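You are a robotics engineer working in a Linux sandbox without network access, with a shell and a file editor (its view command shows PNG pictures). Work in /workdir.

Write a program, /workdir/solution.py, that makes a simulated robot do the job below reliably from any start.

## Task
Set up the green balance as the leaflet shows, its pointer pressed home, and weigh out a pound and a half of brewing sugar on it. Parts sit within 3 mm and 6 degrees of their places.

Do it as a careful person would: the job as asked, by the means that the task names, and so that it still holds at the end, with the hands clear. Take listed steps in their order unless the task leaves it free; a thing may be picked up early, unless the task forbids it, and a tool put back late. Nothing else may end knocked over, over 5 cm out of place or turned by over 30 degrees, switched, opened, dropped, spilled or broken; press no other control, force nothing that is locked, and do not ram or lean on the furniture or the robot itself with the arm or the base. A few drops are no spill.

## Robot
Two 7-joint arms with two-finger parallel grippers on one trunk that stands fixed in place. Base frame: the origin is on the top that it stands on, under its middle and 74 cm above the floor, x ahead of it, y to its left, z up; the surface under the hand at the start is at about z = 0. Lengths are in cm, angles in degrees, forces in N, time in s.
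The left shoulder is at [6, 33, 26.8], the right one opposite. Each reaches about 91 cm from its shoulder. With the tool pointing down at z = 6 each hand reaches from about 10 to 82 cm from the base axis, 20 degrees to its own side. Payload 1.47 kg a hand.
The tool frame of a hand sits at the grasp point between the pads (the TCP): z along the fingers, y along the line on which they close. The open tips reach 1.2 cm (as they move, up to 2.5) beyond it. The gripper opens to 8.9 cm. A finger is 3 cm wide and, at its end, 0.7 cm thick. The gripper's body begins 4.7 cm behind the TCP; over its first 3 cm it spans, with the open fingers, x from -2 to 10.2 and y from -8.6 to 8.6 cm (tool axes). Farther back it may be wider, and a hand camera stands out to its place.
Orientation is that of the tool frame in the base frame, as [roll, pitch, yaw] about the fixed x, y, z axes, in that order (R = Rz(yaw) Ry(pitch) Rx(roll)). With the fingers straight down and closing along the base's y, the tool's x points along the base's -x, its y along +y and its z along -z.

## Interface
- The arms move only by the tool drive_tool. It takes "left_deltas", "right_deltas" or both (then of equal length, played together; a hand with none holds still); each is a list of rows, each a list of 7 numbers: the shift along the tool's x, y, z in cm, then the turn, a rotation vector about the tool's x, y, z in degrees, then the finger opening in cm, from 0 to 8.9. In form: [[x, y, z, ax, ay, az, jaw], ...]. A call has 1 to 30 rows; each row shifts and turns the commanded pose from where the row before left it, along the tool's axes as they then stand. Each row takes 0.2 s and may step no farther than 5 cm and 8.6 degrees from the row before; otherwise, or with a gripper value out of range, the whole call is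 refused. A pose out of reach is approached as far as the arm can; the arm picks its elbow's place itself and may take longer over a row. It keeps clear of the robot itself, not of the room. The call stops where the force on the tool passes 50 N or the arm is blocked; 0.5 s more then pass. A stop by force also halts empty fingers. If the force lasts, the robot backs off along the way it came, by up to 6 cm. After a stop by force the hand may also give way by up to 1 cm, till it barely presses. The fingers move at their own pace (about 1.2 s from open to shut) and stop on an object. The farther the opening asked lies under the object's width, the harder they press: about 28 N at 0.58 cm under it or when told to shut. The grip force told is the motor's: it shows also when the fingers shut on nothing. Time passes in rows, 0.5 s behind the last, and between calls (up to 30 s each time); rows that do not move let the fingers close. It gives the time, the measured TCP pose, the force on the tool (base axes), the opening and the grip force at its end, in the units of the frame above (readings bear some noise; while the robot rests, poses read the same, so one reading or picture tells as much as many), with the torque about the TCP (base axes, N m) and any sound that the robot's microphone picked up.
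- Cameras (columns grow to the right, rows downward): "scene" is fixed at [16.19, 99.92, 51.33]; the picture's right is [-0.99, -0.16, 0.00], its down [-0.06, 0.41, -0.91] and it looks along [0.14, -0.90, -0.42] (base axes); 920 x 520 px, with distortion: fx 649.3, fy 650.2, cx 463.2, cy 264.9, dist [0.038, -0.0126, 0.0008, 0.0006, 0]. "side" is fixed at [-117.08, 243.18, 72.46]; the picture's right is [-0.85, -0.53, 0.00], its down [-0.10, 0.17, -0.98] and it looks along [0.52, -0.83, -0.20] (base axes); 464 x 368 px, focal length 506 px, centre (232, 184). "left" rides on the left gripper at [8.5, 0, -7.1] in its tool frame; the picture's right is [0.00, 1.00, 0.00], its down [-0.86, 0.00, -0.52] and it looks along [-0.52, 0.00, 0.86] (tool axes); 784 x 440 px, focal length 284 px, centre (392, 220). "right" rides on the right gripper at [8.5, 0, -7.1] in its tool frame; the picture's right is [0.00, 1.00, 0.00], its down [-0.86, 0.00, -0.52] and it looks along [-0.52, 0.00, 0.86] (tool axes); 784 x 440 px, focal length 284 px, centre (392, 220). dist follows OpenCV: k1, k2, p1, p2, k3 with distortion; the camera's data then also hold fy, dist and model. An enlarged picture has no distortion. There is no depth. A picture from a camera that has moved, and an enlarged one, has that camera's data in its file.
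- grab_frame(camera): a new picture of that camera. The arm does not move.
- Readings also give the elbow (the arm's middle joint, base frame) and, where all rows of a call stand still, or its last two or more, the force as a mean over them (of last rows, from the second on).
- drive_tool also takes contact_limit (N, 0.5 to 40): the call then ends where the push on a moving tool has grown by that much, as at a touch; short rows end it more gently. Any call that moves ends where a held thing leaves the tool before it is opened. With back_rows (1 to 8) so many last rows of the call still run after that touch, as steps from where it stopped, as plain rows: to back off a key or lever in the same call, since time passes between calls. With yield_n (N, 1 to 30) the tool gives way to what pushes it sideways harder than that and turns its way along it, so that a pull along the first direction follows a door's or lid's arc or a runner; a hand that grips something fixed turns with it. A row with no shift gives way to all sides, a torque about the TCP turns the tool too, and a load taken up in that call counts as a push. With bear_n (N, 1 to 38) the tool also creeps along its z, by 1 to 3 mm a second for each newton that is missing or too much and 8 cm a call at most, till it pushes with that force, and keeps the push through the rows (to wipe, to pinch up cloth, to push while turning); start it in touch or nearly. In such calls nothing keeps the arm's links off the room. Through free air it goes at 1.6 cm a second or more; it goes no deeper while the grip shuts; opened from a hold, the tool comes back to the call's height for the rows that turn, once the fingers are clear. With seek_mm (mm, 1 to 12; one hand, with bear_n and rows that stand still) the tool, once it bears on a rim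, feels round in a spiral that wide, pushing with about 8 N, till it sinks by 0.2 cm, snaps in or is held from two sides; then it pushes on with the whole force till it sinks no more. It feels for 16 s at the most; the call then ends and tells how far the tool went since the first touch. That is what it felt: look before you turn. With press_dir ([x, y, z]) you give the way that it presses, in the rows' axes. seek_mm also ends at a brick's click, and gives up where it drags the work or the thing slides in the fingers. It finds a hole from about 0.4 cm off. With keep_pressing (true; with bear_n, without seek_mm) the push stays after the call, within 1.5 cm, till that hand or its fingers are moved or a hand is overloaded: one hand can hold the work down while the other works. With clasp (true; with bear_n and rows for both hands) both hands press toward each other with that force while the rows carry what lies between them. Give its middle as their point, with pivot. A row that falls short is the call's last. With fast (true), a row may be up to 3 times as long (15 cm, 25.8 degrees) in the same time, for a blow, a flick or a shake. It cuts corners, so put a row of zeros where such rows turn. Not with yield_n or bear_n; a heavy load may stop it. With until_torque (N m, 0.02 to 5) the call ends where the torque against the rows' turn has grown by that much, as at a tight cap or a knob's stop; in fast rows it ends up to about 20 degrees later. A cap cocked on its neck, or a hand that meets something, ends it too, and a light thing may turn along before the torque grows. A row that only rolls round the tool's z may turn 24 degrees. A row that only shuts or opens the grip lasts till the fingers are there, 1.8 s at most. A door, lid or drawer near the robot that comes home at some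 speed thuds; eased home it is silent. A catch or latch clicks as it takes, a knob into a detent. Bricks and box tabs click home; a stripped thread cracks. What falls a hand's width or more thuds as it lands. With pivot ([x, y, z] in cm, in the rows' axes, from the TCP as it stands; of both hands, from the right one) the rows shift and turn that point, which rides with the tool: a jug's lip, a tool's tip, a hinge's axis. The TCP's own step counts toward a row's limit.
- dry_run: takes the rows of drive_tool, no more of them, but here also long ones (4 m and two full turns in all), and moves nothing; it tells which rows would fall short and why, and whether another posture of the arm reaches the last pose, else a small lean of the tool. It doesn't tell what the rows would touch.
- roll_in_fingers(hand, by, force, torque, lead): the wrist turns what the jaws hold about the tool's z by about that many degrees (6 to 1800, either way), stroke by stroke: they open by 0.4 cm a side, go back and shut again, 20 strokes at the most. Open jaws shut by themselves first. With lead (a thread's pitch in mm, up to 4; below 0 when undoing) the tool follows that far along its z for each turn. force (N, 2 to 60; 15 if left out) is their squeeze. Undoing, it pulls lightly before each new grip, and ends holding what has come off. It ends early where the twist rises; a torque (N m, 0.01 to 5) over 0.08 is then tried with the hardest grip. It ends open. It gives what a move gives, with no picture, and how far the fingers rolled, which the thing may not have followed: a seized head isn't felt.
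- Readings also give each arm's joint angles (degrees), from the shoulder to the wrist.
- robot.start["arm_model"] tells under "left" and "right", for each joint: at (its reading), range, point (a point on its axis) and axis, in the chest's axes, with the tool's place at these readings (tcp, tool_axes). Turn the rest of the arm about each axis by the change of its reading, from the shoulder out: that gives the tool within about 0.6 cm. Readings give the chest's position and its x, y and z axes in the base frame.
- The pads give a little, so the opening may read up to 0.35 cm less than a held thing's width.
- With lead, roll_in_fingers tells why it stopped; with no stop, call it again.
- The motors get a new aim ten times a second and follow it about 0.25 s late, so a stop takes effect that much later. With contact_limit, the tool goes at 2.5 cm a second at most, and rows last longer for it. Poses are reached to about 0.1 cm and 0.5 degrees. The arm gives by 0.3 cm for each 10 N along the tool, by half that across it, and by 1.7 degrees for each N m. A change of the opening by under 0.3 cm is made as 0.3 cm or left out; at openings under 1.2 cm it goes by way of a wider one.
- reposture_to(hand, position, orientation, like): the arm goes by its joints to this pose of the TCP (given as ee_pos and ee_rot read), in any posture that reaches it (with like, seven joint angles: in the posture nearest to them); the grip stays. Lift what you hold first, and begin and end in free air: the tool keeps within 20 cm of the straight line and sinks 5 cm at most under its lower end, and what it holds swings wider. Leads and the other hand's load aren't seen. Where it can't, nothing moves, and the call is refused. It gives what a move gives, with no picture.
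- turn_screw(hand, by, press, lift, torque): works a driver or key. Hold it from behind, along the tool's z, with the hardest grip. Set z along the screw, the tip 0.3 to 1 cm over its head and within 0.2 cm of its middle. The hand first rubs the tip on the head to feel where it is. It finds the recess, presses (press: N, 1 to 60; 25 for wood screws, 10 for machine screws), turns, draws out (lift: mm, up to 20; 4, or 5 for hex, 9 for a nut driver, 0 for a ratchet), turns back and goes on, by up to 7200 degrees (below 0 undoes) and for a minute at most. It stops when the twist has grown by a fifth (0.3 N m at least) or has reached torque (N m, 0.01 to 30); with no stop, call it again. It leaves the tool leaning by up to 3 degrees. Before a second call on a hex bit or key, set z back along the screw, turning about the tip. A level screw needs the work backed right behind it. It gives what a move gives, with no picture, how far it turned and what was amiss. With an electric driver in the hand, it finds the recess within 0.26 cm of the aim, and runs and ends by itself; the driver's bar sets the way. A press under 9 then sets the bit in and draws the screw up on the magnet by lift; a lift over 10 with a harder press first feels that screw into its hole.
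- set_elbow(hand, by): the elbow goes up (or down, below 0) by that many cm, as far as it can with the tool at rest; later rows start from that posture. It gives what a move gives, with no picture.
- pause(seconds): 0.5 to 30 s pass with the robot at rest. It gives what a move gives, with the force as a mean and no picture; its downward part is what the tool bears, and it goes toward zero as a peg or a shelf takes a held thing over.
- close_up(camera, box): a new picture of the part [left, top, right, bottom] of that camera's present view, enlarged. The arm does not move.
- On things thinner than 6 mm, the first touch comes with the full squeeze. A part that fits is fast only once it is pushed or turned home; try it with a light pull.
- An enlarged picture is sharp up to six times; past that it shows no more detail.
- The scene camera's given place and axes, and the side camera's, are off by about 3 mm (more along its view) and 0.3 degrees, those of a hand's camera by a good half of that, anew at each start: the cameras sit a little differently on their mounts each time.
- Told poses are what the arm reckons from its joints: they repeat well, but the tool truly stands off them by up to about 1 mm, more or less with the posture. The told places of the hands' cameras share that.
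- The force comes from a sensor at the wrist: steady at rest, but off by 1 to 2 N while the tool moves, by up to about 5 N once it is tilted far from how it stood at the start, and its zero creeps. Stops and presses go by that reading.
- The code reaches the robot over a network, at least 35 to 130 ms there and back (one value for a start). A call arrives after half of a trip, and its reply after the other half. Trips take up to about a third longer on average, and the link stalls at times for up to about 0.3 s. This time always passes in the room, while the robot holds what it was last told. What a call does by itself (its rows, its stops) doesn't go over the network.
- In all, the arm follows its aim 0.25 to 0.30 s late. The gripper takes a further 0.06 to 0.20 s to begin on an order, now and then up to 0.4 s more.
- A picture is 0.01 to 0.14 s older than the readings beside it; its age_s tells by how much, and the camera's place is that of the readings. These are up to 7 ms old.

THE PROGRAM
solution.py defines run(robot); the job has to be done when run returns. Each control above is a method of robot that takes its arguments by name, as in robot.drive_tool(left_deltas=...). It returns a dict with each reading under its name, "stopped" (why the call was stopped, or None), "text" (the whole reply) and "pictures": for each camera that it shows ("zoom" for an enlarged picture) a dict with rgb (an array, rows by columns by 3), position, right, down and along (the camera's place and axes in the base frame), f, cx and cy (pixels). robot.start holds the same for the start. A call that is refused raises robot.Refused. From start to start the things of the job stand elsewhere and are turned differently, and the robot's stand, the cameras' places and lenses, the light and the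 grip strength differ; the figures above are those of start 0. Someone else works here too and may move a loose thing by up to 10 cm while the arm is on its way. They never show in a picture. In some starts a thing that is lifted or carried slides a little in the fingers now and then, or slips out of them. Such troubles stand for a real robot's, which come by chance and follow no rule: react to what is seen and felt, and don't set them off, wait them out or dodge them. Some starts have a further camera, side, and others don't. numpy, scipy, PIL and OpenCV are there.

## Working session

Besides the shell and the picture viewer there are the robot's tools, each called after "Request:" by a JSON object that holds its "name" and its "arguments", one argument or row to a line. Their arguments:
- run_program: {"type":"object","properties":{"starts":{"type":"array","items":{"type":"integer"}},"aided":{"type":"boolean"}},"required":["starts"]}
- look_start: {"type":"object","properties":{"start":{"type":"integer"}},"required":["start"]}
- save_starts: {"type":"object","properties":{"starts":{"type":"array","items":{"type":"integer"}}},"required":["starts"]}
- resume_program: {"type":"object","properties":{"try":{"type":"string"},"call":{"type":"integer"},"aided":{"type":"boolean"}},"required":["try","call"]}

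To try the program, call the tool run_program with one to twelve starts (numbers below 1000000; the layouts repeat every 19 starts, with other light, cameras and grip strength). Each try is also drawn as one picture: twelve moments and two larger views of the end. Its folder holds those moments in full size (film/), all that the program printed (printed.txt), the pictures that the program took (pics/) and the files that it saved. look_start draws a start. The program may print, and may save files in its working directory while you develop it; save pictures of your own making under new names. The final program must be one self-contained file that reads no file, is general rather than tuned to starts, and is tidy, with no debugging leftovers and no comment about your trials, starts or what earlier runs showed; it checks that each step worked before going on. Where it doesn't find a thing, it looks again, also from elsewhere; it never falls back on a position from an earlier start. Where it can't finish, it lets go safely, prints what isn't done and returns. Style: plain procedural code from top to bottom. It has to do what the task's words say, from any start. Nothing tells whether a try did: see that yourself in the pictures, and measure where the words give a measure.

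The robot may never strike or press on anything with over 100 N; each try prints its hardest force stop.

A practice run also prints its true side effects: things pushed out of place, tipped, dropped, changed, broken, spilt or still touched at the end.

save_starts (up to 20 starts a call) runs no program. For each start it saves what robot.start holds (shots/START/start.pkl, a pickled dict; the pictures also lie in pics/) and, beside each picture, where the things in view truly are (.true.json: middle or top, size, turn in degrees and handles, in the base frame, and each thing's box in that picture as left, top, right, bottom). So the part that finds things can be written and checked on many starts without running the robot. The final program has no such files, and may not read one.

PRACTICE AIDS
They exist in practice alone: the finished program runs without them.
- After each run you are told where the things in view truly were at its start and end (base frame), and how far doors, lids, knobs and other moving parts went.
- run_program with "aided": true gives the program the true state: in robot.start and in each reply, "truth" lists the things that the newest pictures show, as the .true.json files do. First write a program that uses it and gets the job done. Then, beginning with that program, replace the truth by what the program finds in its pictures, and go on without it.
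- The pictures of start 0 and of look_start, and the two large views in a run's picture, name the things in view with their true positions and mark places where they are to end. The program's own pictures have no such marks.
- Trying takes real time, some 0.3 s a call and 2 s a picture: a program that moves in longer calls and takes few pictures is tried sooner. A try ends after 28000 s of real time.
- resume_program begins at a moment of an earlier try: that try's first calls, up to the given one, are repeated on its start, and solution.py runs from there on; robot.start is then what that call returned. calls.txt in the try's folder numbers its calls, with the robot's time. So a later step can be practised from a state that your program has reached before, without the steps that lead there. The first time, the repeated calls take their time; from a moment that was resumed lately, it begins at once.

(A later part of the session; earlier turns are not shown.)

Request:
{"name": "run_program", "arguments": {
  "starts": [133,135,136,137,140,142,144,145,148,149,150,151]
}}

```text
start 133: the program ran to its end; ended at 1205 s after 797 calls; force stops 0; side effects: none; picture: runs/021_start133/film.png
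truly, at the start (base frame, cm): scale plate middle [45.5, 12.5, 3.8], turned -90.0 degrees; round weight dish middle [22.9, 30.8, 1.8], turned 178.0 degrees; long brass pan middle [31.9, -20.8, 2.4], turned 92.0 degrees; one-pound weight middle [45.9, 39.0, 2.1], turned 12.0 degrees; half-pound weight middle [33.4, 45.4, 1.8], turned 142.0 degrees; half-pound brewing sugar pack middle [59.2, -27.3, 2.7], turned -27.0 degrees; half-pound brewing sugar pack middle [23.8, -30.4, 6.8], turned -35.0 degrees; half-pound brewing sugar pack middle [48.0, -14.7, 6.8], turned -109.0 degrees; red pointer middle [41.5, -8.5, 1.6], turned -121.0 degrees; weight spike middle [30.5, 15.0, 8.8], turned to -0.0 degrees (shut -5.0, open 5.0); half-pound granulated sugar pack middle [47.5, -7.0, 5.7], turned -90.0 degrees; pan cradle middle [30.5, -5.0, 8.5], turned to -0.0 degrees (shut -5.0, open 5.0); balance beam middle [30.5, 5.0, 6.7], turned to 0.0 degrees (shut -4.0, open 4.0); kitchen balance middle [30.5, 5.0, 5.3], turned -90.0 degrees; quarter-pound weight middle [47.0, 24.0, 1.8], turned -90.0 degrees; grey work board middle [35.5, 5.0, 1.1], turned -90.0 degrees
truly, at the end (base frame, cm): scale plate middle [33.3, 4.9, 11.3], turned -90.0 degrees; round weight dish middle [30.5, 15.0, 9.8], turned 151.0 degrees; long brass pan middle [30.4, -4.9, 10.4], turned 90.0 degrees; one-pound weight middle [30.5, 15.1, 10.6], turned -26.0 degrees; half-pound weight middle [30.4, 15.0, 12.8], turned 63.0 degrees; half-pound brewing sugar pack middle [24.7, -5.0, 15.2], turned -91.0 degrees; half-pound brewing sugar pack middle [36.6, -5.0, 15.2], turned 0.0 degrees; half-pound brewing sugar pack middle [30.6, -4.9, 15.2], turned 0.0 degrees; red pointer middle [30.5, 5.0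, 10.1], turned -43.0 degrees; weight spike middle [30.5, 15.0, 8.8], turned to 0.3 degrees (shut -5.0, open 5.0); pan cradle middle [30.5, -5.0, 8.4], turned to 0.3 degrees (shut -5.0, open 5.0); quarter-pound weight middle [47.0, 24.0, 1.8], turned -90.0 degrees; half-pound granulated sugar pack middle [47.5, -7.0, 5.7], turned -90.0 degrees; balance beam middle [30.5, 5.0, 6.7], turned to -0.3 degrees (shut -4.0, open 4.0); kitchen balance middle [30.5, 5.0, 5.3], turned -90.0 degrees; grey work board middle [35.5, 5.0, 1.1], turned -90.0 degrees
truly, parts that move: weight spike turns from -5 (shut) to 5 (open) degrees: -0 at the start, -4 to 1.9 on the way, 0.3 at the end; pan cradle turns from -5 (shut) to 5 (open) degrees: -0 at the start, -4 to 1.9 on the way, 0.3 at the end; balance beam turns from -4 (shut) to 4 (open) degrees: 0 at the start, -1.9 to 4 on the way, -0.3 at the end
The balance is set up and the sugar weighed out.

start 135: the program ran to its end; ended at 1019 s after 682 calls; force stops 0; side effects: none; picture: runs/021_start135/film.png
truly, at the start (base frame, cm): scale plate middle [40.5, 17.5, 3.8], turned -90.0 degrees; round weight dish middle [20.3, 40.6, 1.8], turned -94.0 degrees; long brass pan middle [25.5, -11.5, 2.4], turned -90.0 degrees; one-pound weight middle [34.0, 32.5, 2.1], turned -90.0 degrees; half-pound weight middle [33.9, 40.1, 1.9], turned -36.0 degrees; half-pound brewing sugar pack middle [34.3, -28.8, 6.8], turned -85.0 degrees; half-pound brewing sugar pack middle [18.4, -24.3, 6.8], turned -90.0 degrees; half-pound brewing sugar pack middle [37.1, 6.3, 6.8], turned -26.0 degrees; red pointer middle [32.7, 20.6, 1.6], turned -117.0 degrees; half-pound granulated sugar pack middle [42.5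, -2.0, 5.7], turned -90.0 degrees; balance leaflet middle [57.5, 10.0, 13.3], turned -90.0 degrees; pan cradle middle [25.5, 0.0, 8.5], turned to 0.0 degrees (shut -5.0, open 5.0); balance beam middle [25.5, 10.0, 6.7], turned to -0.0 degrees (shut -4.0, open 4.0); grey work board middle [30.5, 10.0, 1.1], turned -90.0 degrees; kitchen balance middle [25.5, 10.0, 5.3], turned -90.0 degrees; weight spike middle [25.5, 20.0, 8.8], turned to 0.0 degrees (shut -5.0, open 5.0)
truly, at the end (base frame, cm): scale plate middle [28.3, 10.0, 11.3], turned -90.0 degrees; round weight dish middle [25.5, 20.0, 9.8], turned -149.0 degrees; long brass pan middle [25.5, 0.1, 10.4], turned -89.0 degrees; one-pound weight middle [25.6, 20.0, 10.6], turned -108.0 degrees; half-pound weight middle [25.4, 20.0, 12.8], turned -86.0 degrees; half-pound brewing sugar pack middle [25.5, 0.1, 15.2], turned 0.0 degrees; half-pound brewing sugar pack middle [19.5, 0.0, 15.2], turned -89.0 degrees; half-pound brewing sugar pack middle [31.5, 0.1, 15.2], turned -90.0 degrees; red pointer middle [25.5, 10.0, 10.1], turned -94.0 degrees; weight spike middle [25.5, 20.0, 8.8], turned to 0.2 degrees (shut -5.0, open 5.0); pan cradle middle [25.5, 0.0, 8.4], turned to 0.2 degrees (shut -5.0, open 5.0); quarter-pound weight middle [42.0, 29.0, 1.8], turned -90.0 degrees; half-pound granulated sugar pack middle [42.5, -2.0, 5.7], turned -90.0 degrees; balance beam middle [25.5, 10.0, 6.7], turned to -0.2 degrees (shut -4.0, open 4.0); kitchen balance middle [25.5, 10.0, 5.3], turned -90.0 degrees; grey work board middle [30.5, 10.0, 1.1], turned -90.0 degrees
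truly, parts that move: pan cradle turns from -5 (shut) to 5 (open) degrees: 0 at the start, -4 to 4 on the way, 0.2 at the end; balance beam turns from -4 (shut) to 4 (open) degrees: -0 at the start, -4 to 4 on the way, -0.2 at the end; weight spike turns from -5 (shut) to 5 (open) degrees: 0 at the start, -4 to 4 on the way, 0.2 at the end
The balance is set up and the sugar weighed out.

start 136: the program ran to its end; ended at 1014 s after 695 calls; force stops 0; side effects: none; picture: runs/021_start136/film.png
truly, at the start (base frame, cm): scale plate middle [40.5, 7.5, 3.8], turned -90.0 degrees; round weight dish middle [23.4, 22.2, 1.8], turned -95.0 degrees; long brass pan middle [25.5, -21.5, 2.4], turned -90.0 degrees; one-pound weight middle [35.2, 32.8, 2.1], turned 73.0 degrees; half-pound weight middle [22.7, 33.9, 1.9], turned -17.0 degrees; half-pound brewing sugar pack middle [22.5, -34.4, 6.8], turned 143.0 degrees; half-pound brewing sugar pack middle [41.6, -37.1, 6.8], turned 117.0 degrees; half-pound brewing sugar pack middle [42.5, -21.5, 6.8], turned -90.0 degrees; red pointer middle [44.8, 3.3, 1.6], turned -35.0 degrees; half-pound granulated sugar pack middle [42.5, -12.0, 5.7], turned -90.0 degrees; pan cradle middle [25.5, -10.0, 8.5], turned to 0.0 degrees (shut -5.0, open 5.0); weight spike middle [25.5, 10.0, 8.8], turned to 0.0 degrees (shut -5.0, open 5.0); balance beam middle [25.5, 0.0, 6.7], turned to -0.0 degrees (shut -4.0, open 4.0); quarter-pound weight middle [42.0, 19.0, 1.8], turned -90.0 degrees; balance leaflet middle [57.5, 0.0, 13.3], turned -90.0 degrees; kitchen balance middle [25.5, 0.0, 5.3], turned -90.0 degrees
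truly, at the end (base frame, cm): scale plate middle [28.3, 0.0, 11.3], turned -90.0 degrees; round weight dish middle [25.5, 10.0, 9.8], turned -117.0 degrees; long brass pan middle [25.5, -10.0, 10.3], turned -90.0 degrees; one-pound weight middle [25.5, 10.0, 10.6], turned 28.0 degrees; half-pound weight middle [25.5, 10.0, 12.8], turned -61.0 degrees; half-pound brewing sugar pack middle [31.7, -10.0, 15.1], turned 179.0 degrees; half-pound brewing sugar pack middle [19.6, -10.0, 15.1], turned 179.0 degrees; half-pound brewing sugar pack middle [25.6, -9.9, 15.1], turned -91.0 degrees; red pointer middle [25.5, 0.0, 10.1], turned -94.0 degrees; weight spike middle [25.5, 10.0, 8.8], turned to 0.3 degrees (shut -5.0, open 5.0); pan cradle middle [25.5, -10.0, 8.4], turned to 0.3 degrees (shut -5.0, open 5.0); quarter-pound weight middle [42.0, 19.0, 1.8], turned -90.0 degrees; half-pound granulated sugar pack middle [42.5, -12.0, 5.7], turned -90.0 degrees; balance beam middle [25.5, 0.0, 6.7], turned to -0.3 degrees (shut -4.0, open 4.0); kitchen balance middle [25.5, 0.0, 5.3], turned -90.0 degrees; grey work board middle [30.5, 0.0, 1.1], turned -90.0 degrees
truly, parts that move: pan cradle turns from -5 (shut) to 5 (open) degrees: 0 at the start, -4 to 3.3 on the way, 0.3 at the end; weight spike turns from -5 (shut) to 5 (open) degrees: 0 at the start, -4 to 3.3 on the way, 0.3 at the end; balance beam turns from -4 (shut) to 4 (open) degrees: -0 at the start, -3.3 to 4 on the way, -0.3 at the end
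The balance is set up and the sugar weighed out.

start 137: the program ran to its end; ended at 1126 s after 705 calls; force stops 0; side effects: none; picture: runs/021_start137/film.png
truly, at the start (base frame, cm): scale plate middle [45.5, 12.5, 3.8], turned -90.0 degrees; round weight dish middle [22.4, 29.0, 1.8], turned -156.0 degrees; long brass pan middle [26.0, -29.5, 2.4], turned 175.0 degrees; one-pound weight middle [28.7, 40.5, 2.1], turned -10.0 degrees; half-pound weight middle [41.0, 39.5, 1.9], turned -155.0 degrees; half-pound brewing sugar pack middle [38.6, -30.8, 6.8], turned -175.0 degrees; half-pound brewing sugar pack middle [48.9, -24.6, 6.8], turned 158.0 degrees; half-pound brewing sugar pack middle [47.5, -16.5, 6.8], turned -90.0 degrees; red pointer middle [50.3, 9.1, 1.6], turned -47.0 degrees; pan cradle middle [30.5, -5.0, 8.5], turned to 0.0 degrees (shut -5.0, open 5.0); weight spike middle [30.5, 15.0, 8.8], turned to 0.0 degrees (shut -5.0, open 5.0); half-pound granulated sugar pack middle [47.5, -7.0, 5.7], turned -90.0 degrees; balance beam middle [30.5, 5.0, 6.7], turned to -0.0 degrees (shut -4.0, open 4.0); quarter-pound weight middle [47.0, 24.0, 1.8], turned -90.0 degrees; kitchen balance middle [30.5, 5.0, 5.3], turned -90.0 degrees; grey work board middle [35.5, 5.0, 1.1], turned -90.0 degrees
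truly, at the end (base frame, cm): scale plate middle [33.3, 5.0, 11.3], turned -90.0 degrees; round weight dish middle [30.4, 15.0, 9.8], turned -167.0 degrees; long brass pan middle [30.6, -4.9, 10.3], turned -90.0 degrees; one-pound weight middle [30.5, 15.0, 10.6], turned -25.0 degrees; half-pound weight middle [30.5, 14.9, 12.9], turned 153.0 degrees; half-pound brewing sugar pack middle [36.5, -5.0, 15.1], turned 179.0 degrees; half-pound brewing sugar pack middle [24.6, -5.0, 15.1], turned 180.0 degrees; half-pound brewing sugar pack middle [30.6, -5.0, 15.1], turned -1.0 degrees; red pointer middle [30.5, 5.0, 10.1], turned -83.0 degrees; weight spike middle [30.4, 15.0, 8.8], turned to 0.3 degrees (shut -5.0, open 5.0); pan cradle middle [30.6, -5.0, 8.4], turned to 0.3 degrees (shut -5.0, open 5.0); quarter-pound weight middle [47.0, 24.0, 1.8], turned -90.0 degrees; half-pound granulated sugar pack middle [47.5, -7.0, 5.7], turned -90.0 degrees; balance beam middle [30.5, 5.0, 6.7], turned to -0.3 degrees (shut -4.0, open 4.0); kitchen balance middle [30.5, 5.0, 5.3], turned -90.0 degrees; grey work board middle [35.5, 5.0, 1.1], turned -90.0 degrees
truly, parts that move: pan cradle turns from -5 (shut) to 5 (open) degrees: 0 at the start, -4 to 4 on the way, 0.3 at the end; weight spike turns from -5 (shut) to 5 (open) degrees: 0 at the start, -4 to 4 on the way, 0.3 at the end; balance beam turns from -4 (shut) to 4 (open) degrees: -0 at the start, -4 to 4 on the way, -0.3 at the end
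The balance is set up and the sugar weighed out.

start 140: the program ran to its end; ended at 888 s after 573 calls; force stops 0; side effects: none; picture: runs/021_start140/film.png
truly, at the start (base frame, cm): scale plate middle [45.5, 12.5, 3.8], turned -90.0 degrees; round weight dish middle [18.8, 23.4, 1.6], turned -82.0 degrees; long brass pan middle [25.0, -22.5, 2.4], turned -103.0 degrees; one-pound weight middle [31.1, 31.0, 2.1], turned 61.0 degrees; half-pound weight middle [28.8, 39.7, 1.9], turned 80.0 degrees; half-pound brewing sugar pack middle [28.5, -34.3, 6.8], turned 42.0 degrees; half-pound brewing sugar pack middle [45.6, -24.0, 6.8], turned 57.0 degrees; half-pound brewing sugar pack middle [47.5, -16.5, 6.8], turned -90.0 degrees; red pointer middle [39.0, 18.0, 1.6], turned -163.0 degrees; pan cradle middle [30.5, -5.0, 8.5], turned to -0.0 degrees (shut -5.0, open 5.0); weight spike middle [30.5, 15.0, 8.8], turned to -0.0 degrees (shut -5.0, open 5.0); half-pound granulated sugar pack middle [47.5, -7.0, 5.7], turned -90.0 degrees; quarter-pound weight middle [47.0, 24.0, 1.8], turned -90.0 degrees; balance beam middle [30.5, 5.0, 6.7], turned to 0.0 degrees (shut -4.0, open 4.0); kitchen balance middle [30.5, 5.0, 5.3], turned -90.0 degrees; grey work board middle [35.5, 5.0, 1.1], turned -90.0 degrees
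truly, at the end (base frame, cm): scale plate middle [33.3, 5.0, 11.3], turned -90.0 degrees; round weight dish middle [30.5, 14.9, 9.8], turned -74.0 degrees; long brass pan middle [30.5, -4.9, 10.4], turned -90.0 degrees; one-pound weight middle [30.5, 14.9, 10.6], turned 22.0 degrees; half-pound weight middle [30.5, 15.1, 12.8], turned 25.0 degrees; half-pound brewing sugar pack middle [36.5, -5.0, 15.2], turned 90.0 degrees; half-pound brewing sugar pack middle [30.6, -5.0, 15.2], turned 179.0 degrees; half-pound brewing sugar pack middle [24.5, -5.0, 15.2], turned 0.0 degrees; red pointer middle [30.5, 5.0, 10.1], turned -148.0 degrees; weight spike middle [30.5, 15.0, 8.8], turned to 0.3 degrees (shut -5.0, open 5.0); pan cradle middle [30.5, -5.0, 8.4], turned to 0.3 degrees (shut -5.0, open 5.0); quarter-pound weight middle [47.0, 24.0, 1.8], turned -90.0 degrees; half-pound granulated sugar pack middle [47.5, -7.0, 5.7], turned -90.0 degrees; balance beam middle [30.5, 5.0, 6.7], turned to -0.3 degrees (shut -4.0, open 4.0); kitchen balance middle [30.5, 5.0, 5.3], turned -90.0 degrees; grey work board middle [35.5, 5.0, 1.1], turned -90.0 degrees
truly, parts that move: pan cradle turns from -5 (shut) to 5 (open) degrees: -0 at the start, -4 to 4 on the way, 0.3 at the end; weight spike turns from -5 (shut) to 5 (open) degrees: -0 at the start, -4 to 4 on the way, 0.3 at the end; balance beam turns from -4 (shut) to 4 (open) degrees: 0 at the start, -4 to 4 on the way, -0.3 at the end
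The balance is set up and the sugar weighed out.

start 142: the program ran to its end; ended at 1041 s after 678 calls; force stops 0; side effects: none; picture: runs/021_start142/film.png
truly, at the start (base frame, cm): scale plate middle [40.5, 17.5, 3.8], turned -90.0 degrees; round weight dish middle [35.4, 47.6, 1.8], turned -17.0 degrees; long brass pan middle [25.5, -11.5, 2.4], turned -90.0 degrees; one-pound weight middle [30.8, 35.4, 2.1], turned -178.0 degrees; half-pound weight middle [19.1, 42.8, 1.9], turned 159.0 degrees; half-pound brewing sugar pack middle [19.3, -25.4, 6.8], turned -82.0 degrees; half-pound brewing sugar pack middle [38.9, -29.9, 6.8], turned -126.0 degrees; half-pound brewing sugar pack middle [42.5, -11.5, 6.8], turned -90.0 degrees; red pointer middle [37.3, 6.3, 1.6], turned -159.0 degrees; half-pound granulated sugar pack middle [42.5, -2.0, 5.7], turned -90.0 degrees; pan cradle middle [25.5, 0.0, 8.5], turned to 0.0 degrees (shut -5.0, open 5.0); balance beam middle [25.5, 10.0, 6.7], turned to -0.0 degrees (shut -4.0, open 4.0); balance leaflet middle [58.2, 9.2, 13.3], turned -89.0 degrees; weight spike middle [25.5, 20.0, 8.8], turned to 0.0 degrees (shut -5.0, open 5.0); quarter-pound weight middle [42.0, 29.0, 1.8], turned -90.0 degrees; kitchen balance middle [25.5, 10.0, 5.3], turned -90.0 degrees
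truly, at the end (base frame, cm): scale plate middle [28.3, 10.0, 11.3], turned -90.0 degrees; round weight dish middle [25.5, 20.0, 9.8], turned -76.0 degrees; long brass pan middle [25.5, 0.0, 10.4], turned -90.0 degrees; one-pound weight middle [25.5, 19.9, 10.6], turned 135.0 degrees; half-pound weight middle [25.5, 20.0, 12.8], turned 86.0 degrees; half-pound brewing sugar pack middle [31.5, 0.1, 15.1], turned -90.0 degrees; half-pound brewing sugar pack middle [19.6, 0.0, 15.2], turned -91.0 degrees; half-pound brewing sugar pack middle [25.6, 0.0, 15.1], turned -91.0 degrees; red pointer middle [25.5, 10.0, 10.1], turned -81.0 degrees; weight spike middle [25.5, 20.0, 8.8], turned to 0.3 degrees (shut -5.0, open 5.0); pan cradle middle [25.5, 0.0, 8.4], turned to 0.3 degrees (shut -5.0, open 5.0); quarter-pound weight middle [42.0, 29.0, 1.8], turned -90.0 degrees; half-pound granulated sugar pack middle [42.5, -2.0, 5.7], turned -90.0 degrees; balance beam middle [25.5, 10.0, 6.7], turned to -0.3 degrees (shut -4.0, open 4.0); kitchen balance middle [25.5, 10.0, 5.3], turned -90.0 degrees; grey work board middle [30.5, 10.0, 1.1], turned -90.0 degrees
truly, parts that move: pan cradle turns from -5 (shut) to 5 (open) degrees: 0 at the start, -4 to 4 on the way, 0.3 at the end; balance beam turns from -4 (shut) to 4 (open) degrees: -0 at the start, -4 to 4 on the way, -0.3 at the end; weight spike turns from -5 (shut) to 5 (open) degrees: 0 at the start, -4 to 4 on the way, 0.3 at the end
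The balance is set up and the sugar weighed out.

start 144: the program ran to its end; ended at 925 s after 579 calls; force stops 0; side effects: none; picture: runs/021_start144/film.png
truly, at the start (base frame, cm): scale plate middle [45.5, 12.5, 3.8], turned -90.0 degrees; round weight dish middle [24.0, 30.1, 1.8], turned -18.0 degrees; long brass pan middle [30.5, -16.5, 2.4], turned -90.0 degrees; one-pound weight middle [39.0, 27.5, 2.1], turned -90.0 degrees; half-pound weight middle [35.3, 43.1, 1.9], turned 62.0 degrees; half-pound brewing sugar pack middle [50.7, -29.4, 6.8], turned 134.0 degrees; half-pound brewing sugar pack middle [27.4, -25.4, 6.8], turned 105.0 degrees; half-pound brewing sugar pack middle [47.5, -16.5, 6.8], turned -90.0 degrees; red pointer middle [39.6, 14.9, 1.6], turned 95.0 degrees; weight spike middle [30.5, 15.0, 8.8], turned to 0.0 degrees (shut -5.0, open 5.0); pan cradle middle [30.5, -5.0, 8.5], turned to 0.0 degrees (shut -5.0, open 5.0); half-pound granulated sugar pack middle [47.5, -7.0, 5.7], turned -90.0 degrees; balance beam middle [30.5, 5.0, 6.7], turned to 0.0 degrees (shut -4.0, open 4.0); kitchen balance middle [30.5, 5.0, 5.3], turned -90.0 degrees; quarter-pound weight middle [47.0, 24.0, 1.8], turned -90.0 degrees; grey work board middle [35.5, 5.0, 1.1], turned -90.0 degrees
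truly, at the end (base frame, cm): scale plate middle [33.3, 5.0, 11.3], turned -90.0 degrees; round weight dish middle [30.5, 15.1, 9.8], turned -27.0 degrees; long brass pan middle [30.4, -5.0, 10.4], turned -91.0 degrees; one-pound weight middle [30.5, 15.1, 10.6], turned -120.0 degrees; half-pound weight middle [30.5, 15.1, 12.8], turned 4.0 degrees; half-pound brewing sugar pack middle [24.6, -5.0, 15.2], turned 180.0 degrees; half-pound brewing sugar pack middle [36.5, -5.0, 15.2], turned 89.0 degrees; half-pound brewing sugar pack middle [30.6, -5.0, 15.2], turned -92.0 degrees; red pointer middle [30.5, 5.0, 10.1], turned -162.0 degrees; weight spike middle [30.5, 15.0, 8.8], turned to 0.3 degrees (shut -5.0, open 5.0); pan cradle middle [30.5, -5.0, 8.4], turned to 0.3 degrees (shut -5.0, open 5.0); quarter-pound weight middle [47.0, 24.0, 1.8], turned -90.0 degrees; half-pound granulated sugar pack middle [47.5, -7.0, 5.7], turned -90.0 degrees; balance beam middle [30.5, 5.0, 6.7], turned to -0.3 degrees (shut -4.0, open 4.0); kitchen balance middle [30.5, 5.0, 5.3], turned -90.0 degrees; grey work board middle [35.5, 5.0, 1.1], turned -90.0 degrees
truly, parts that move: weight spike turns from -5 (shut) to 5 (open) degrees: 0 at the start, -4 to 3.8 on the way, 0.3 at the end; pan cradle turns from -5 (shut) to 5 (open) degrees: 0 at the start, -4 to 3.8 on the way, 0.3 at the end; balance beam turns from -4 (shut) to 4 (open) degrees: 0 at the start, -3.8 to 4 on the way, -0.3 at the end
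The balance is set up and the sugar weighed out.

start 145: the program ran to its end; ended at 1216 s after 795 calls; force stops 0; side effects: none; picture: runs/021_start145/film.png
truly, at the start (base frame, cm): scale plate middle [45.5, 22.5, 3.8], turned -90.0 degrees; round weight dish middle [25.1, 36.4, 1.8], turned -4.0 degrees; long brass pan middle [21.9, -5.1, 2.4], turned 92.0 degrees; one-pound weight middle [27.5, 49.5, 2.1], turned -127.0 degrees; half-pound weight middle [41.9, 47.7, 1.9], turned 37.0 degrees; half-pound brewing sugar pack middle [39.1, -34.3, 2.7], turned 165.0 degrees; half-pound brewing sugar pack middle [25.7, -18.8, 6.8], turned -165.0 degrees; half-pound brewing sugar pack middle [39.2, -2.8, 6.8], turned -9.0 degrees; red pointer middle [50.0, 28.8, 1.7], turned 110.0 degrees; pan cradle middle [30.5, 5.0, 8.5], turned to -0.0 degrees (shut -5.0, open 5.0); half-pound granulated sugar pack middle [47.5, 3.0, 5.7], turned -90.0 degrees; balance beam middle [30.5, 15.0, 6.7], turned to 0.0 degrees (shut -4.0, open 4.0); weight spike middle [30.5, 25.0, 8.8], turned to -0.0 degrees (shut -5.0, open 5.0); kitchen balance middle [30.5, 15.0, 5.3], turned -90.0 degrees; grey work board middle [35.5, 15.0, 1.1], turned -90.0 degrees; balance leaflet middle [63.0, 15.9, 13.3], turned -90.0 degrees
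truly, at the end (base frame, cm): scale plate middle [33.3, 15.0, 11.3], turned -90.0 degrees; round weight dish middle [30.5, 25.0, 9.8], turned -23.0 degrees; long brass pan middle [30.6, 5.1, 10.3], turned 90.0 degrees; one-pound weight middle [30.5, 25.0, 10.6], turned -165.0 degrees; half-pound weight middle [30.5, 25.1, 12.9], turned 9.0 degrees; half-pound brewing sugar pack middle [24.5, 5.0, 15.1], turned -90.0 degrees; half-pound brewing sugar pack middle [30.6, 5.0, 15.1], turned -90.0 degrees; half-pound brewing sugar pack middle [36.5, 5.0, 15.1], turned -1.0 degrees; red pointer middle [30.5, 15.0, 10.1], turned -99.0 degrees; weight spike middle [30.5, 25.0, 8.8], turned to 0.6 degrees (shut -5.0, open 5.0); pan cradle middle [30.5, 5.0, 8.4], turned to 0.6 degrees (shut -5.0, open 5.0); quarter-pound weight middle [47.0, 34.0, 1.8], turned -90.0 degrees; half-pound granulated sugar pack middle [47.5, 3.0, 5.7], turned -90.0 degrees; balance beam middle [30.5, 15.0, 6.7], turned to -0.6 degrees (shut -4.0, open 4.0); kitchen balance middle [30.5, 15.0, 5.3], turned -90.0 degrees; grey work board middle [35.5, 15.0, 1.1], turned -90.0 degrees
truly, parts that move: pan cradle turns from -5 (shut) to 5 (open) degrees: -0 at the start, -4 to 4 on the way, 0.6 at the end; balance beam turns from -4 (shut) to 4 (open) degrees: 0 at the start, -4 to 4 on the way, -0.6 at the end; weight spike turns from -5 (shut) to 5 (open) degrees: -0 at the start, -4 to 4 on the way, 0.6 at the end
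The balance is set up and the sugar weighed out.

start 148: the program ran to its end; ended at 1250 s after 834 calls; force stops 0; side effects: none; picture: runs/021_start148/film.png
truly, at the start (base frame, cm): scale plate middle [45.5, 17.5, 3.8], turned -90.0 degrees; round weight dish middle [27.0, 42.7, 1.8], turned 114.0 degrees; long brass pan middle [18.4, -2.8, 2.2], turned -8.0 degrees; one-pound weight middle [48.7, 36.3, 2.1], turned 122.0 degrees; half-pound weight middle [37.9, 49.1, 1.9], turned -41.0 degrees; half-pound brewing sugar pack middle [26.2, -22.5, 6.8], turned -76.0 degrees; half-pound brewing sugar pack middle [48.1, -18.9, 6.8], turned -167.0 degrees; half-pound brewing sugar pack middle [37.9, -11.3, 6.8], turned -2.0 degrees; red pointer middle [49.0, 10.2, 1.6], turned -56.0 degrees; half-pound granulated sugar pack middle [47.5, -2.0, 5.7], turned -90.0 degrees; pan cradle middle [30.5, 0.0, 8.5], turned to 0.0 degrees (shut -5.0, open 5.0); balance leaflet middle [62.5, 10.0, 13.3], turned -90.0 degrees; balance beam middle [30.5, 10.0, 6.7], turned to -0.0 degrees (shut -4.0, open 4.0); weight spike middle [30.5, 20.0, 8.8], turned to 0.0 degrees (shut -5.0, open 5.0); grey work board middle [35.5, 10.0, 1.1], turned -90.0 degrees; kitchen balance middle [30.5, 10.0, 5.3], turned -90.0 degrees
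truly, at the end (base frame, cm): scale plate middle [33.3, 10.0, 11.3], turned -91.0 degrees; round weight dish middle [30.5, 20.0, 9.8], turned 67.0 degrees; long brass pan middle [30.5, 0.1, 10.4], turned -90.0 degrees; one-pound weight middle [30.6, 20.0, 10.6], turned 68.0 degrees; half-pound weight middle [30.6, 20.0, 12.8], turned -97.0 degrees; half-pound brewing sugar pack middle [30.5, 0.0, 15.2], turned -1.0 degrees; half-pound brewing sugar pack middle [24.6, 0.0, 15.2], turned -91.0 degrees; half-pound brewing sugar pack middle [36.6, 0.0, 15.2], turned -1.0 degrees; red pointer middle [30.5, 10.0, 10.1], turned 178.0 degrees; weight spike middle [30.5, 20.0, 8.8], turned to 0.2 degrees (shut -5.0, open 5.0); pan cradle middle [30.5, 0.0, 8.4], turned to 0.2 degrees (shut -5.0, open 5.0); quarter-pound weight middle [47.0, 29.0, 1.8], turned -90.0 degrees; half-pound granulated sugar pack middle [47.5, -2.0, 5.7], turned -90.0 degrees; balance beam middle [30.5, 10.0, 6.7], turned to -0.2 degrees (shut -4.0, open 4.0); kitchen balance middle [30.5, 10.0, 5.3], turned -90.0 degrees; grey work board middle [35.5, 10.0, 1.1], turned -90.0 degrees
truly, parts that move: pan cradle turns from -5 (shut) to 5 (open) degrees: 0 at the start, -4 to 4 on the way, 0.2 at the end; balance beam turns from -4 (shut) to 4 (open) degrees: -0 at the start, -4 to 4 on the way, -0.2 at the end; weight spike turns from -5 (shut) to 5 (open) degrees: 0 at the start, -4 to 4 on the way, 0.2 at the end
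The balance is set up and the sugar weighed out.

start 149: the program ran to its end; ended at 1100 s after 737 calls; force stops 0; side effects: none; picture: runs/021_start149/film.png
truly, at the start (base frame, cm): scale plate middle [45.5, 7.5, 3.8], turned -90.0 degrees; round weight dish middle [21.6, 21.1, 1.8], turned -146.0 degrees; long brass pan middle [30.5, -21.5, 2.4], turned -90.0 degrees; one-pound weight middle [47.3, 26.5, 2.1], turned -84.0 degrees; half-pound weight middle [40.2, 31.5, 1.9], turned -94.0 degrees; half-pound brewing sugar pack middle [24.2, -35.2, 6.8], turned -31.0 degrees; half-pound brewing sugar pack middle [39.2, -35.9, 6.8], turned 81.0 degrees; half-pound brewing sugar pack middle [47.5, -21.5, 6.8], turned -90.0 degrees; red pointer middle [42.8, -17.4, 1.6], turned -8.0 degrees; pan cradle middle [30.5, -10.0, 8.5], turned to 0.0 degrees (shut -5.0, open 5.0); half-pound granulated sugar pack middle [47.5, -12.0, 5.7], turned -90.0 degrees; weight spike middle [30.5, 10.0, 8.8], turned to 0.0 degrees (shut -5.0, open 5.0); balance beam middle [30.5, 0.0, 6.7], turned to -0.0 degrees (shut -4.0, open 4.0); kitchen balance middle [30.5, 0.0, 5.3], turned -90.0 degrees; grey work board middle [35.5, 0.0, 1.1], turned -90.0 degrees; quarter-pound weight middle [47.0, 19.0, 1.8], turned -90.0 degrees
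truly, at the end (base frame, cm): scale plate middle [33.3, -0.1, 11.3], turned -90.0 degrees; round weight dish middle [30.5, 10.0, 9.8], turned -159.0 degrees; long brass pan middle [30.5, -10.0, 10.4], turned -90.0 degrees; one-pound weight middle [30.5, 10.1, 10.6], turned -125.0 degrees; half-pound weight middle [30.6, 10.1, 12.8], turned -136.0 degrees; half-pound brewing sugar pack middle [30.6, -9.9, 15.2], turned -1.0 degrees; half-pound brewing sugar pack middle [36.5, -10.0, 15.2], turned 90.0 degrees; half-pound brewing sugar pack middle [24.4, -10.0, 15.2], turned 0.0 degrees; red pointer middle [30.5, 0.0, 10.1], turned -82.0 degrees; weight spike middle [30.5, 10.0, 8.8], turned to 0.3 degrees (shut -5.0, open 5.0); pan cradle middle [30.5, -10.0, 8.4], turned to 0.3 degrees (shut -5.0, open 5.0); quarter-pound weight middle [47.0, 19.0, 1.8], turned -90.0 degrees; half-pound granulated sugar pack middle [47.5, -12.0, 5.7], turned -90.0 degrees; balance beam middle [30.5, 0.0, 6.7], turned to -0.3 degrees (shut -4.0, open 4.0); kitchen balance middle [30.5, 0.0, 5.3], turned -90.0 degrees; grey work board middle [35.5, 0.0, 1.1], turned -90.0 degrees
truly, parts that move: pan cradle turns from -5 (shut) to 5 (open) degrees: 0 at the start, -4 to 4 on the way, 0.3 at the end; weight spike turns from -5 (shut) to 5 (open) degrees: 0 at the start, -4 to 4 on the way, 0.3 at the end; balance beam turns from -4 (shut) to 4 (open) degrees: -0 at the start, -4 to 4 on the way, -0.3 at the end
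The balance is set up and the sugar weighed out.

start 150: the program ran to its end; ended at 989 s after 623 calls; force stops 0; side effects: none; picture: runs/021_start150/film.png
truly, at the start (base frame, cm): scale plate middle [45.5, 17.5, 3.8], turned -90.0 degrees; round weight dish middle [26.5, 36.3, 1.8], turned 83.0 degrees; long brass pan middle [32.0, -18.3, 2.4], turned -104.0 degrees; one-pound weight middle [39.0, 32.5, 2.1], turned -90.0 degrees; half-pound weight middle [42.1, 40.9, 1.9], turned 120.0 degrees; half-pound brewing sugar pack middle [25.8, -29.2, 6.8], turned -74.0 degrees; half-pound brewing sugar pack middle [36.4, -37.9, 2.7], turned -35.0 degrees; half-pound brewing sugar pack middle [47.5, -11.5, 6.8], turned -90.0 degrees; red pointer middle [41.4, 15.8, 1.6], turned -82.0 degrees; half-pound granulated sugar pack middle [47.5, -2.0, 5.7], turned -90.0 degrees; weight spike middle [30.5, 20.0, 8.8], turned to -0.0 degrees (shut -5.0, open 5.0); pan cradle middle [30.5, 0.0, 8.5], turned to -0.0 degrees (shut -5.0, open 5.0); balance beam middle [30.5, 10.0, 6.7], turned to 0.0 degrees (shut -4.0, open 4.0); balance leaflet middle [62.5, 10.0, 13.3], turned -90.0 degrees; kitchen balance middle [30.5, 10.0, 5.3], turned -90.0 degrees; grey work board middle [35.5, 10.0, 1.1], turned -90.0 degrees
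truly, at the end (base frame, cm): scale plate middle [33.3, 10.0, 11.3], turned -90.0 degrees; round weight dish middle [30.5, 20.0, 9.8], turned 50.0 degrees; long brass pan middle [30.6, 0.0, 10.4], turned -90.0 degrees; one-pound weight middle [30.5, 20.1, 10.6], turned -114.0 degrees; half-pound weight middle [30.6, 20.0, 12.8], turned 75.0 degrees; half-pound brewing sugar pack middle [36.6, 0.0, 15.1], turned 0.0 degrees; half-pound brewing sugar pack middle [24.6, 0.0, 15.2], turned 90.0 degrees; half-pound brewing sugar pack middle [30.6, 0.2, 15.2], turned -91.0 degrees; red pointer middle [30.5, 10.0, 10.1], turned -93.0 degrees; weight spike middle [30.5, 20.0, 8.8], turned to 0.3 degrees (shut -5.0, open 5.0); pan cradle middle [30.5, 0.0, 8.4], turned to 0.3 degrees (shut -5.0, open 5.0); quarter-pound weight middle [47.0, 29.0, 1.8], turned -90.0 degrees; half-pound granulated sugar pack middle [47.5, -2.0, 5.7], turned -90.0 degrees; balance beam middle [30.5, 10.0, 6.7], turned to -0.3 degrees (shut -4.0, open 4.0); kitchen balance middle [30.5, 10.0, 5.3], turned -90.0 degrees; grey work board middle [35.5, 10.0, 1.1], turned -90.0 degrees
truly, parts that move: weight spike turns from -5 (shut) to 5 (open) degrees: -0 at the start, -4 to 3.7 on the way, 0.3 at the end; pan cradle turns from -5 (shut) to 5 (open) degrees: -0 at the start, -4 to 3.7 on the way, 0.3 at the end; balance beam turns from -4 (shut) to 4 (open) degrees: 0 at the start, -3.7 to 4 on the way, -0.3 at the end
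The balance is set up and the sugar weighed out.

start 151: the program ran to its end; ended at 1157 s after 734 calls; force stops 0; side effects: none; picture: runs/021_start151/film.png
truly, at the start (base frame, cm): scale plate middle [45.5, 12.5, 3.8], turned -90.0 degrees; round weight dish middle [37.6, 41.7, 1.8], turned 79.0 degrees; long brass pan middle [26.2, -17.5, 2.4], turned 87.0 degrees; one-pound weight middle [28.8, 23.6, 2.1], turned 110.0 degrees; half-pound weight middle [26.1, 39.1, 1.9], turned -174.0 degrees; half-pound brewing sugar pack middle [29.7, -43.1, 2.7], turned 111.0 degrees; half-pound brewing sugar pack middle [40.9, -32.8, 6.8], turned 14.0 degrees; half-pound brewing sugar pack middle [47.5, -16.5, 6.8], turned -90.0 degrees; red pointer middle [40.3, -1.0, 1.6], turned -160.0 degrees; weight spike middle [30.5, 15.0, 8.8], turned to 0.0 degrees (shut -5.0, open 5.0); half-pound granulated sugar pack middle [47.5, -7.0, 5.7], turned -90.0 degrees; pan cradle middle [30.5, -5.0, 8.5], turned to 0.0 degrees (shut -5.0, open 5.0); balance beam middle [30.5, 5.0, 6.7], turned to -0.0 degrees (shut -4.0, open 4.0); kitchen balance middle [30.5, 5.0, 5.3], turned -90.0 degrees; quarter-pound weight middle [47.0, 24.0, 1.8], turned -90.0 degrees; grey work board middle [35.5, 5.0, 1.1], turned -90.0 degrees
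truly, at the end (base frame, cm): scale plate middle [33.3, 5.0, 11.3], turned -90.0 degrees; round weight dish middle [30.5, 15.1, 9.8], turned 23.0 degrees; long brass pan middle [30.5, -4.9, 10.4], turned 90.0 degrees; one-pound weight middle [30.5, 14.9, 10.6], turned 97.0 degrees; half-pound weight middle [30.6, 15.0, 12.8], turned 132.0 degrees; half-pound brewing sugar pack middle [24.6, -4.9, 15.2], turned -91.0 degrees; half-pound brewing sugar pack middle [36.6, -5.0, 15.2], turned 90.0 degrees; half-pound brewing sugar pack middle [30.6, -5.0, 15.2], turned -91.0 degrees; red pointer middle [30.5, 5.0, 10.1], turned -74.0 degrees; weight spike middle [30.5, 15.0, 8.8], turned to 0.1 degrees (shut -5.0, open 5.0); pan cradle middle [30.5, -5.0, 8.5], turned to 0.1 degrees (shut -5.0, open 5.0); quarter-pound weight middle [47.0, 24.0, 1.8], turned -90.0 degrees; half-pound granulated sugar pack middle [47.5, -7.0, 5.7], turned -90.0 degrees; balance beam middle [30.5, 5.0, 6.7], turned to -0.1 degrees (shut -4.0, open 4.0); kitchen balance middle [30.5, 5.0, 5.3], turned -90.0 degrees; grey work board middle [35.5, 5.0, 1.1], turned -90.0 degrees
truly, parts that move: weight spike turns from -5 (shut) to 5 (open) degrees: 0 at the start, -4 to 4 on the way, 0.1 at the end; pan cradle turns from -5 (shut) to 5 (open) degrees: 0 at the start, -4 to 4 on the way, 0.1 at the end; balance beam turns from -4 (shut) to 4 (open) degrees: -0 at the start, -4 to 4 on the way, -0.1 at the end
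The balance is set up and the sugar weighed out.
```

```bash
cd /workdir && ls && wc -l solution.py && ls -d */ | head -50 && ls runs 2>/dev/null | tail -30
```

```text
dev
pics
runs
shots
solution.py
src
src_bak1
src_bak2
src_bak3
src_bak4
src_bak5
start0
1788 solution.py
dev/
pics/
runs/
shots/
src/
src_bak1/
src_bak2/
src_bak3/
src_bak4/
src_bak5/
start0/
017_start113
017_start95
017_start96
017_start99
018_start110
019_start110
020_start114
020_start115
020_start116
020_start117
020_start119
020_start120
020_start122
020_start124
020_start127
020_start128
020_start129
020_start130
021_start133
021_start135
021_start136
021_start137
021_start140
021_start142
021_start144
021_start145
021_start148
021_start149
021_start150
021_start151
```

```bash
cd /workdir && ls runs/021_start133 && for d in runs/021_*; do echo "== $d: $(wc -l < $d/calls.txt) calls; last: $(tail -1 $d/calls.txt | cut -c1-100)"; cat $d/printed.txt | head -5; done; head -20 runs/021_start133/calls.txt | cut -c1-200
```

```text
calls.txt
film
film.png
pics
printed.txt
solution.py
== runs/021_start133: 797 calls; last: 797 1204.8 s reposture_to
The balance is set up and the sugar weighed out.
== runs/021_start135: 682 calls; last: 682 1018.9 s reposture_to
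The balance is set up and the sugar weighed out.
== runs/021_start136: 695 calls; last: 695 1014.3 s reposture_to
The balance is set up and the sugar weighed out.
== runs/021_start137: 705 calls; last: 705 1125.7 s reposture_to
The balance is set up and the sugar weighed out.
== runs/021_start140: 573 calls; last: 573 888.3 s reposture_to
The balance is set up and the sugar weighed out.
== runs/021_start142: 678 calls; last: 678 1040.7 s reposture_to
The balance is set up and the sugar weighed out.
== runs/021_start144: 579 calls; last: 579 925.3 s reposture_to
The balance is set up and the sugar weighed out.
== runs/021_start145: 795 calls; last: 795 1215.5 s reposture_to
The balance is set up and the sugar weighed out.
== runs/021_start148: 834 calls; last: 834 1249.6 s reposture_to
The balance is set up and the sugar weighed out.
== runs/021_start149: 737 calls; last: 737 1099.6 s reposture_to
The balance is set up and the sugar weighed out.
== runs/021_start150: 623 calls; last: 623 988.8 s reposture_to
The balance is set up and the sugar weighed out.
== runs/021_start151: 734 calls; last: 734 1156.9 s reposture_to
The balance is set up and the sugar weighed out.
1 1.1 s reposture_to
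2 2.3 s reposture_to
3 3.6 s reposture_to
4 4.7 s reposture_to
5 6.1 s reposture_to
6 7.4 s reposture_to
7 7.5 s grab_frame
8 7.7 s grab_frame
9 7.8 s grab_frame
10 8.0 s grab_frame
11 10.7 s reposture_to
12 12.7 s reposture_to
13 13.8 s reposture_to
14 14.9 s reposture_to
15 17.4 s reposture_to
16 19.8 s reposture_to
17 21.1 s reposture_to
18 22.6 s reposture_to
19 23.5 s reposture_to
20 24.5 s reposture_to
```

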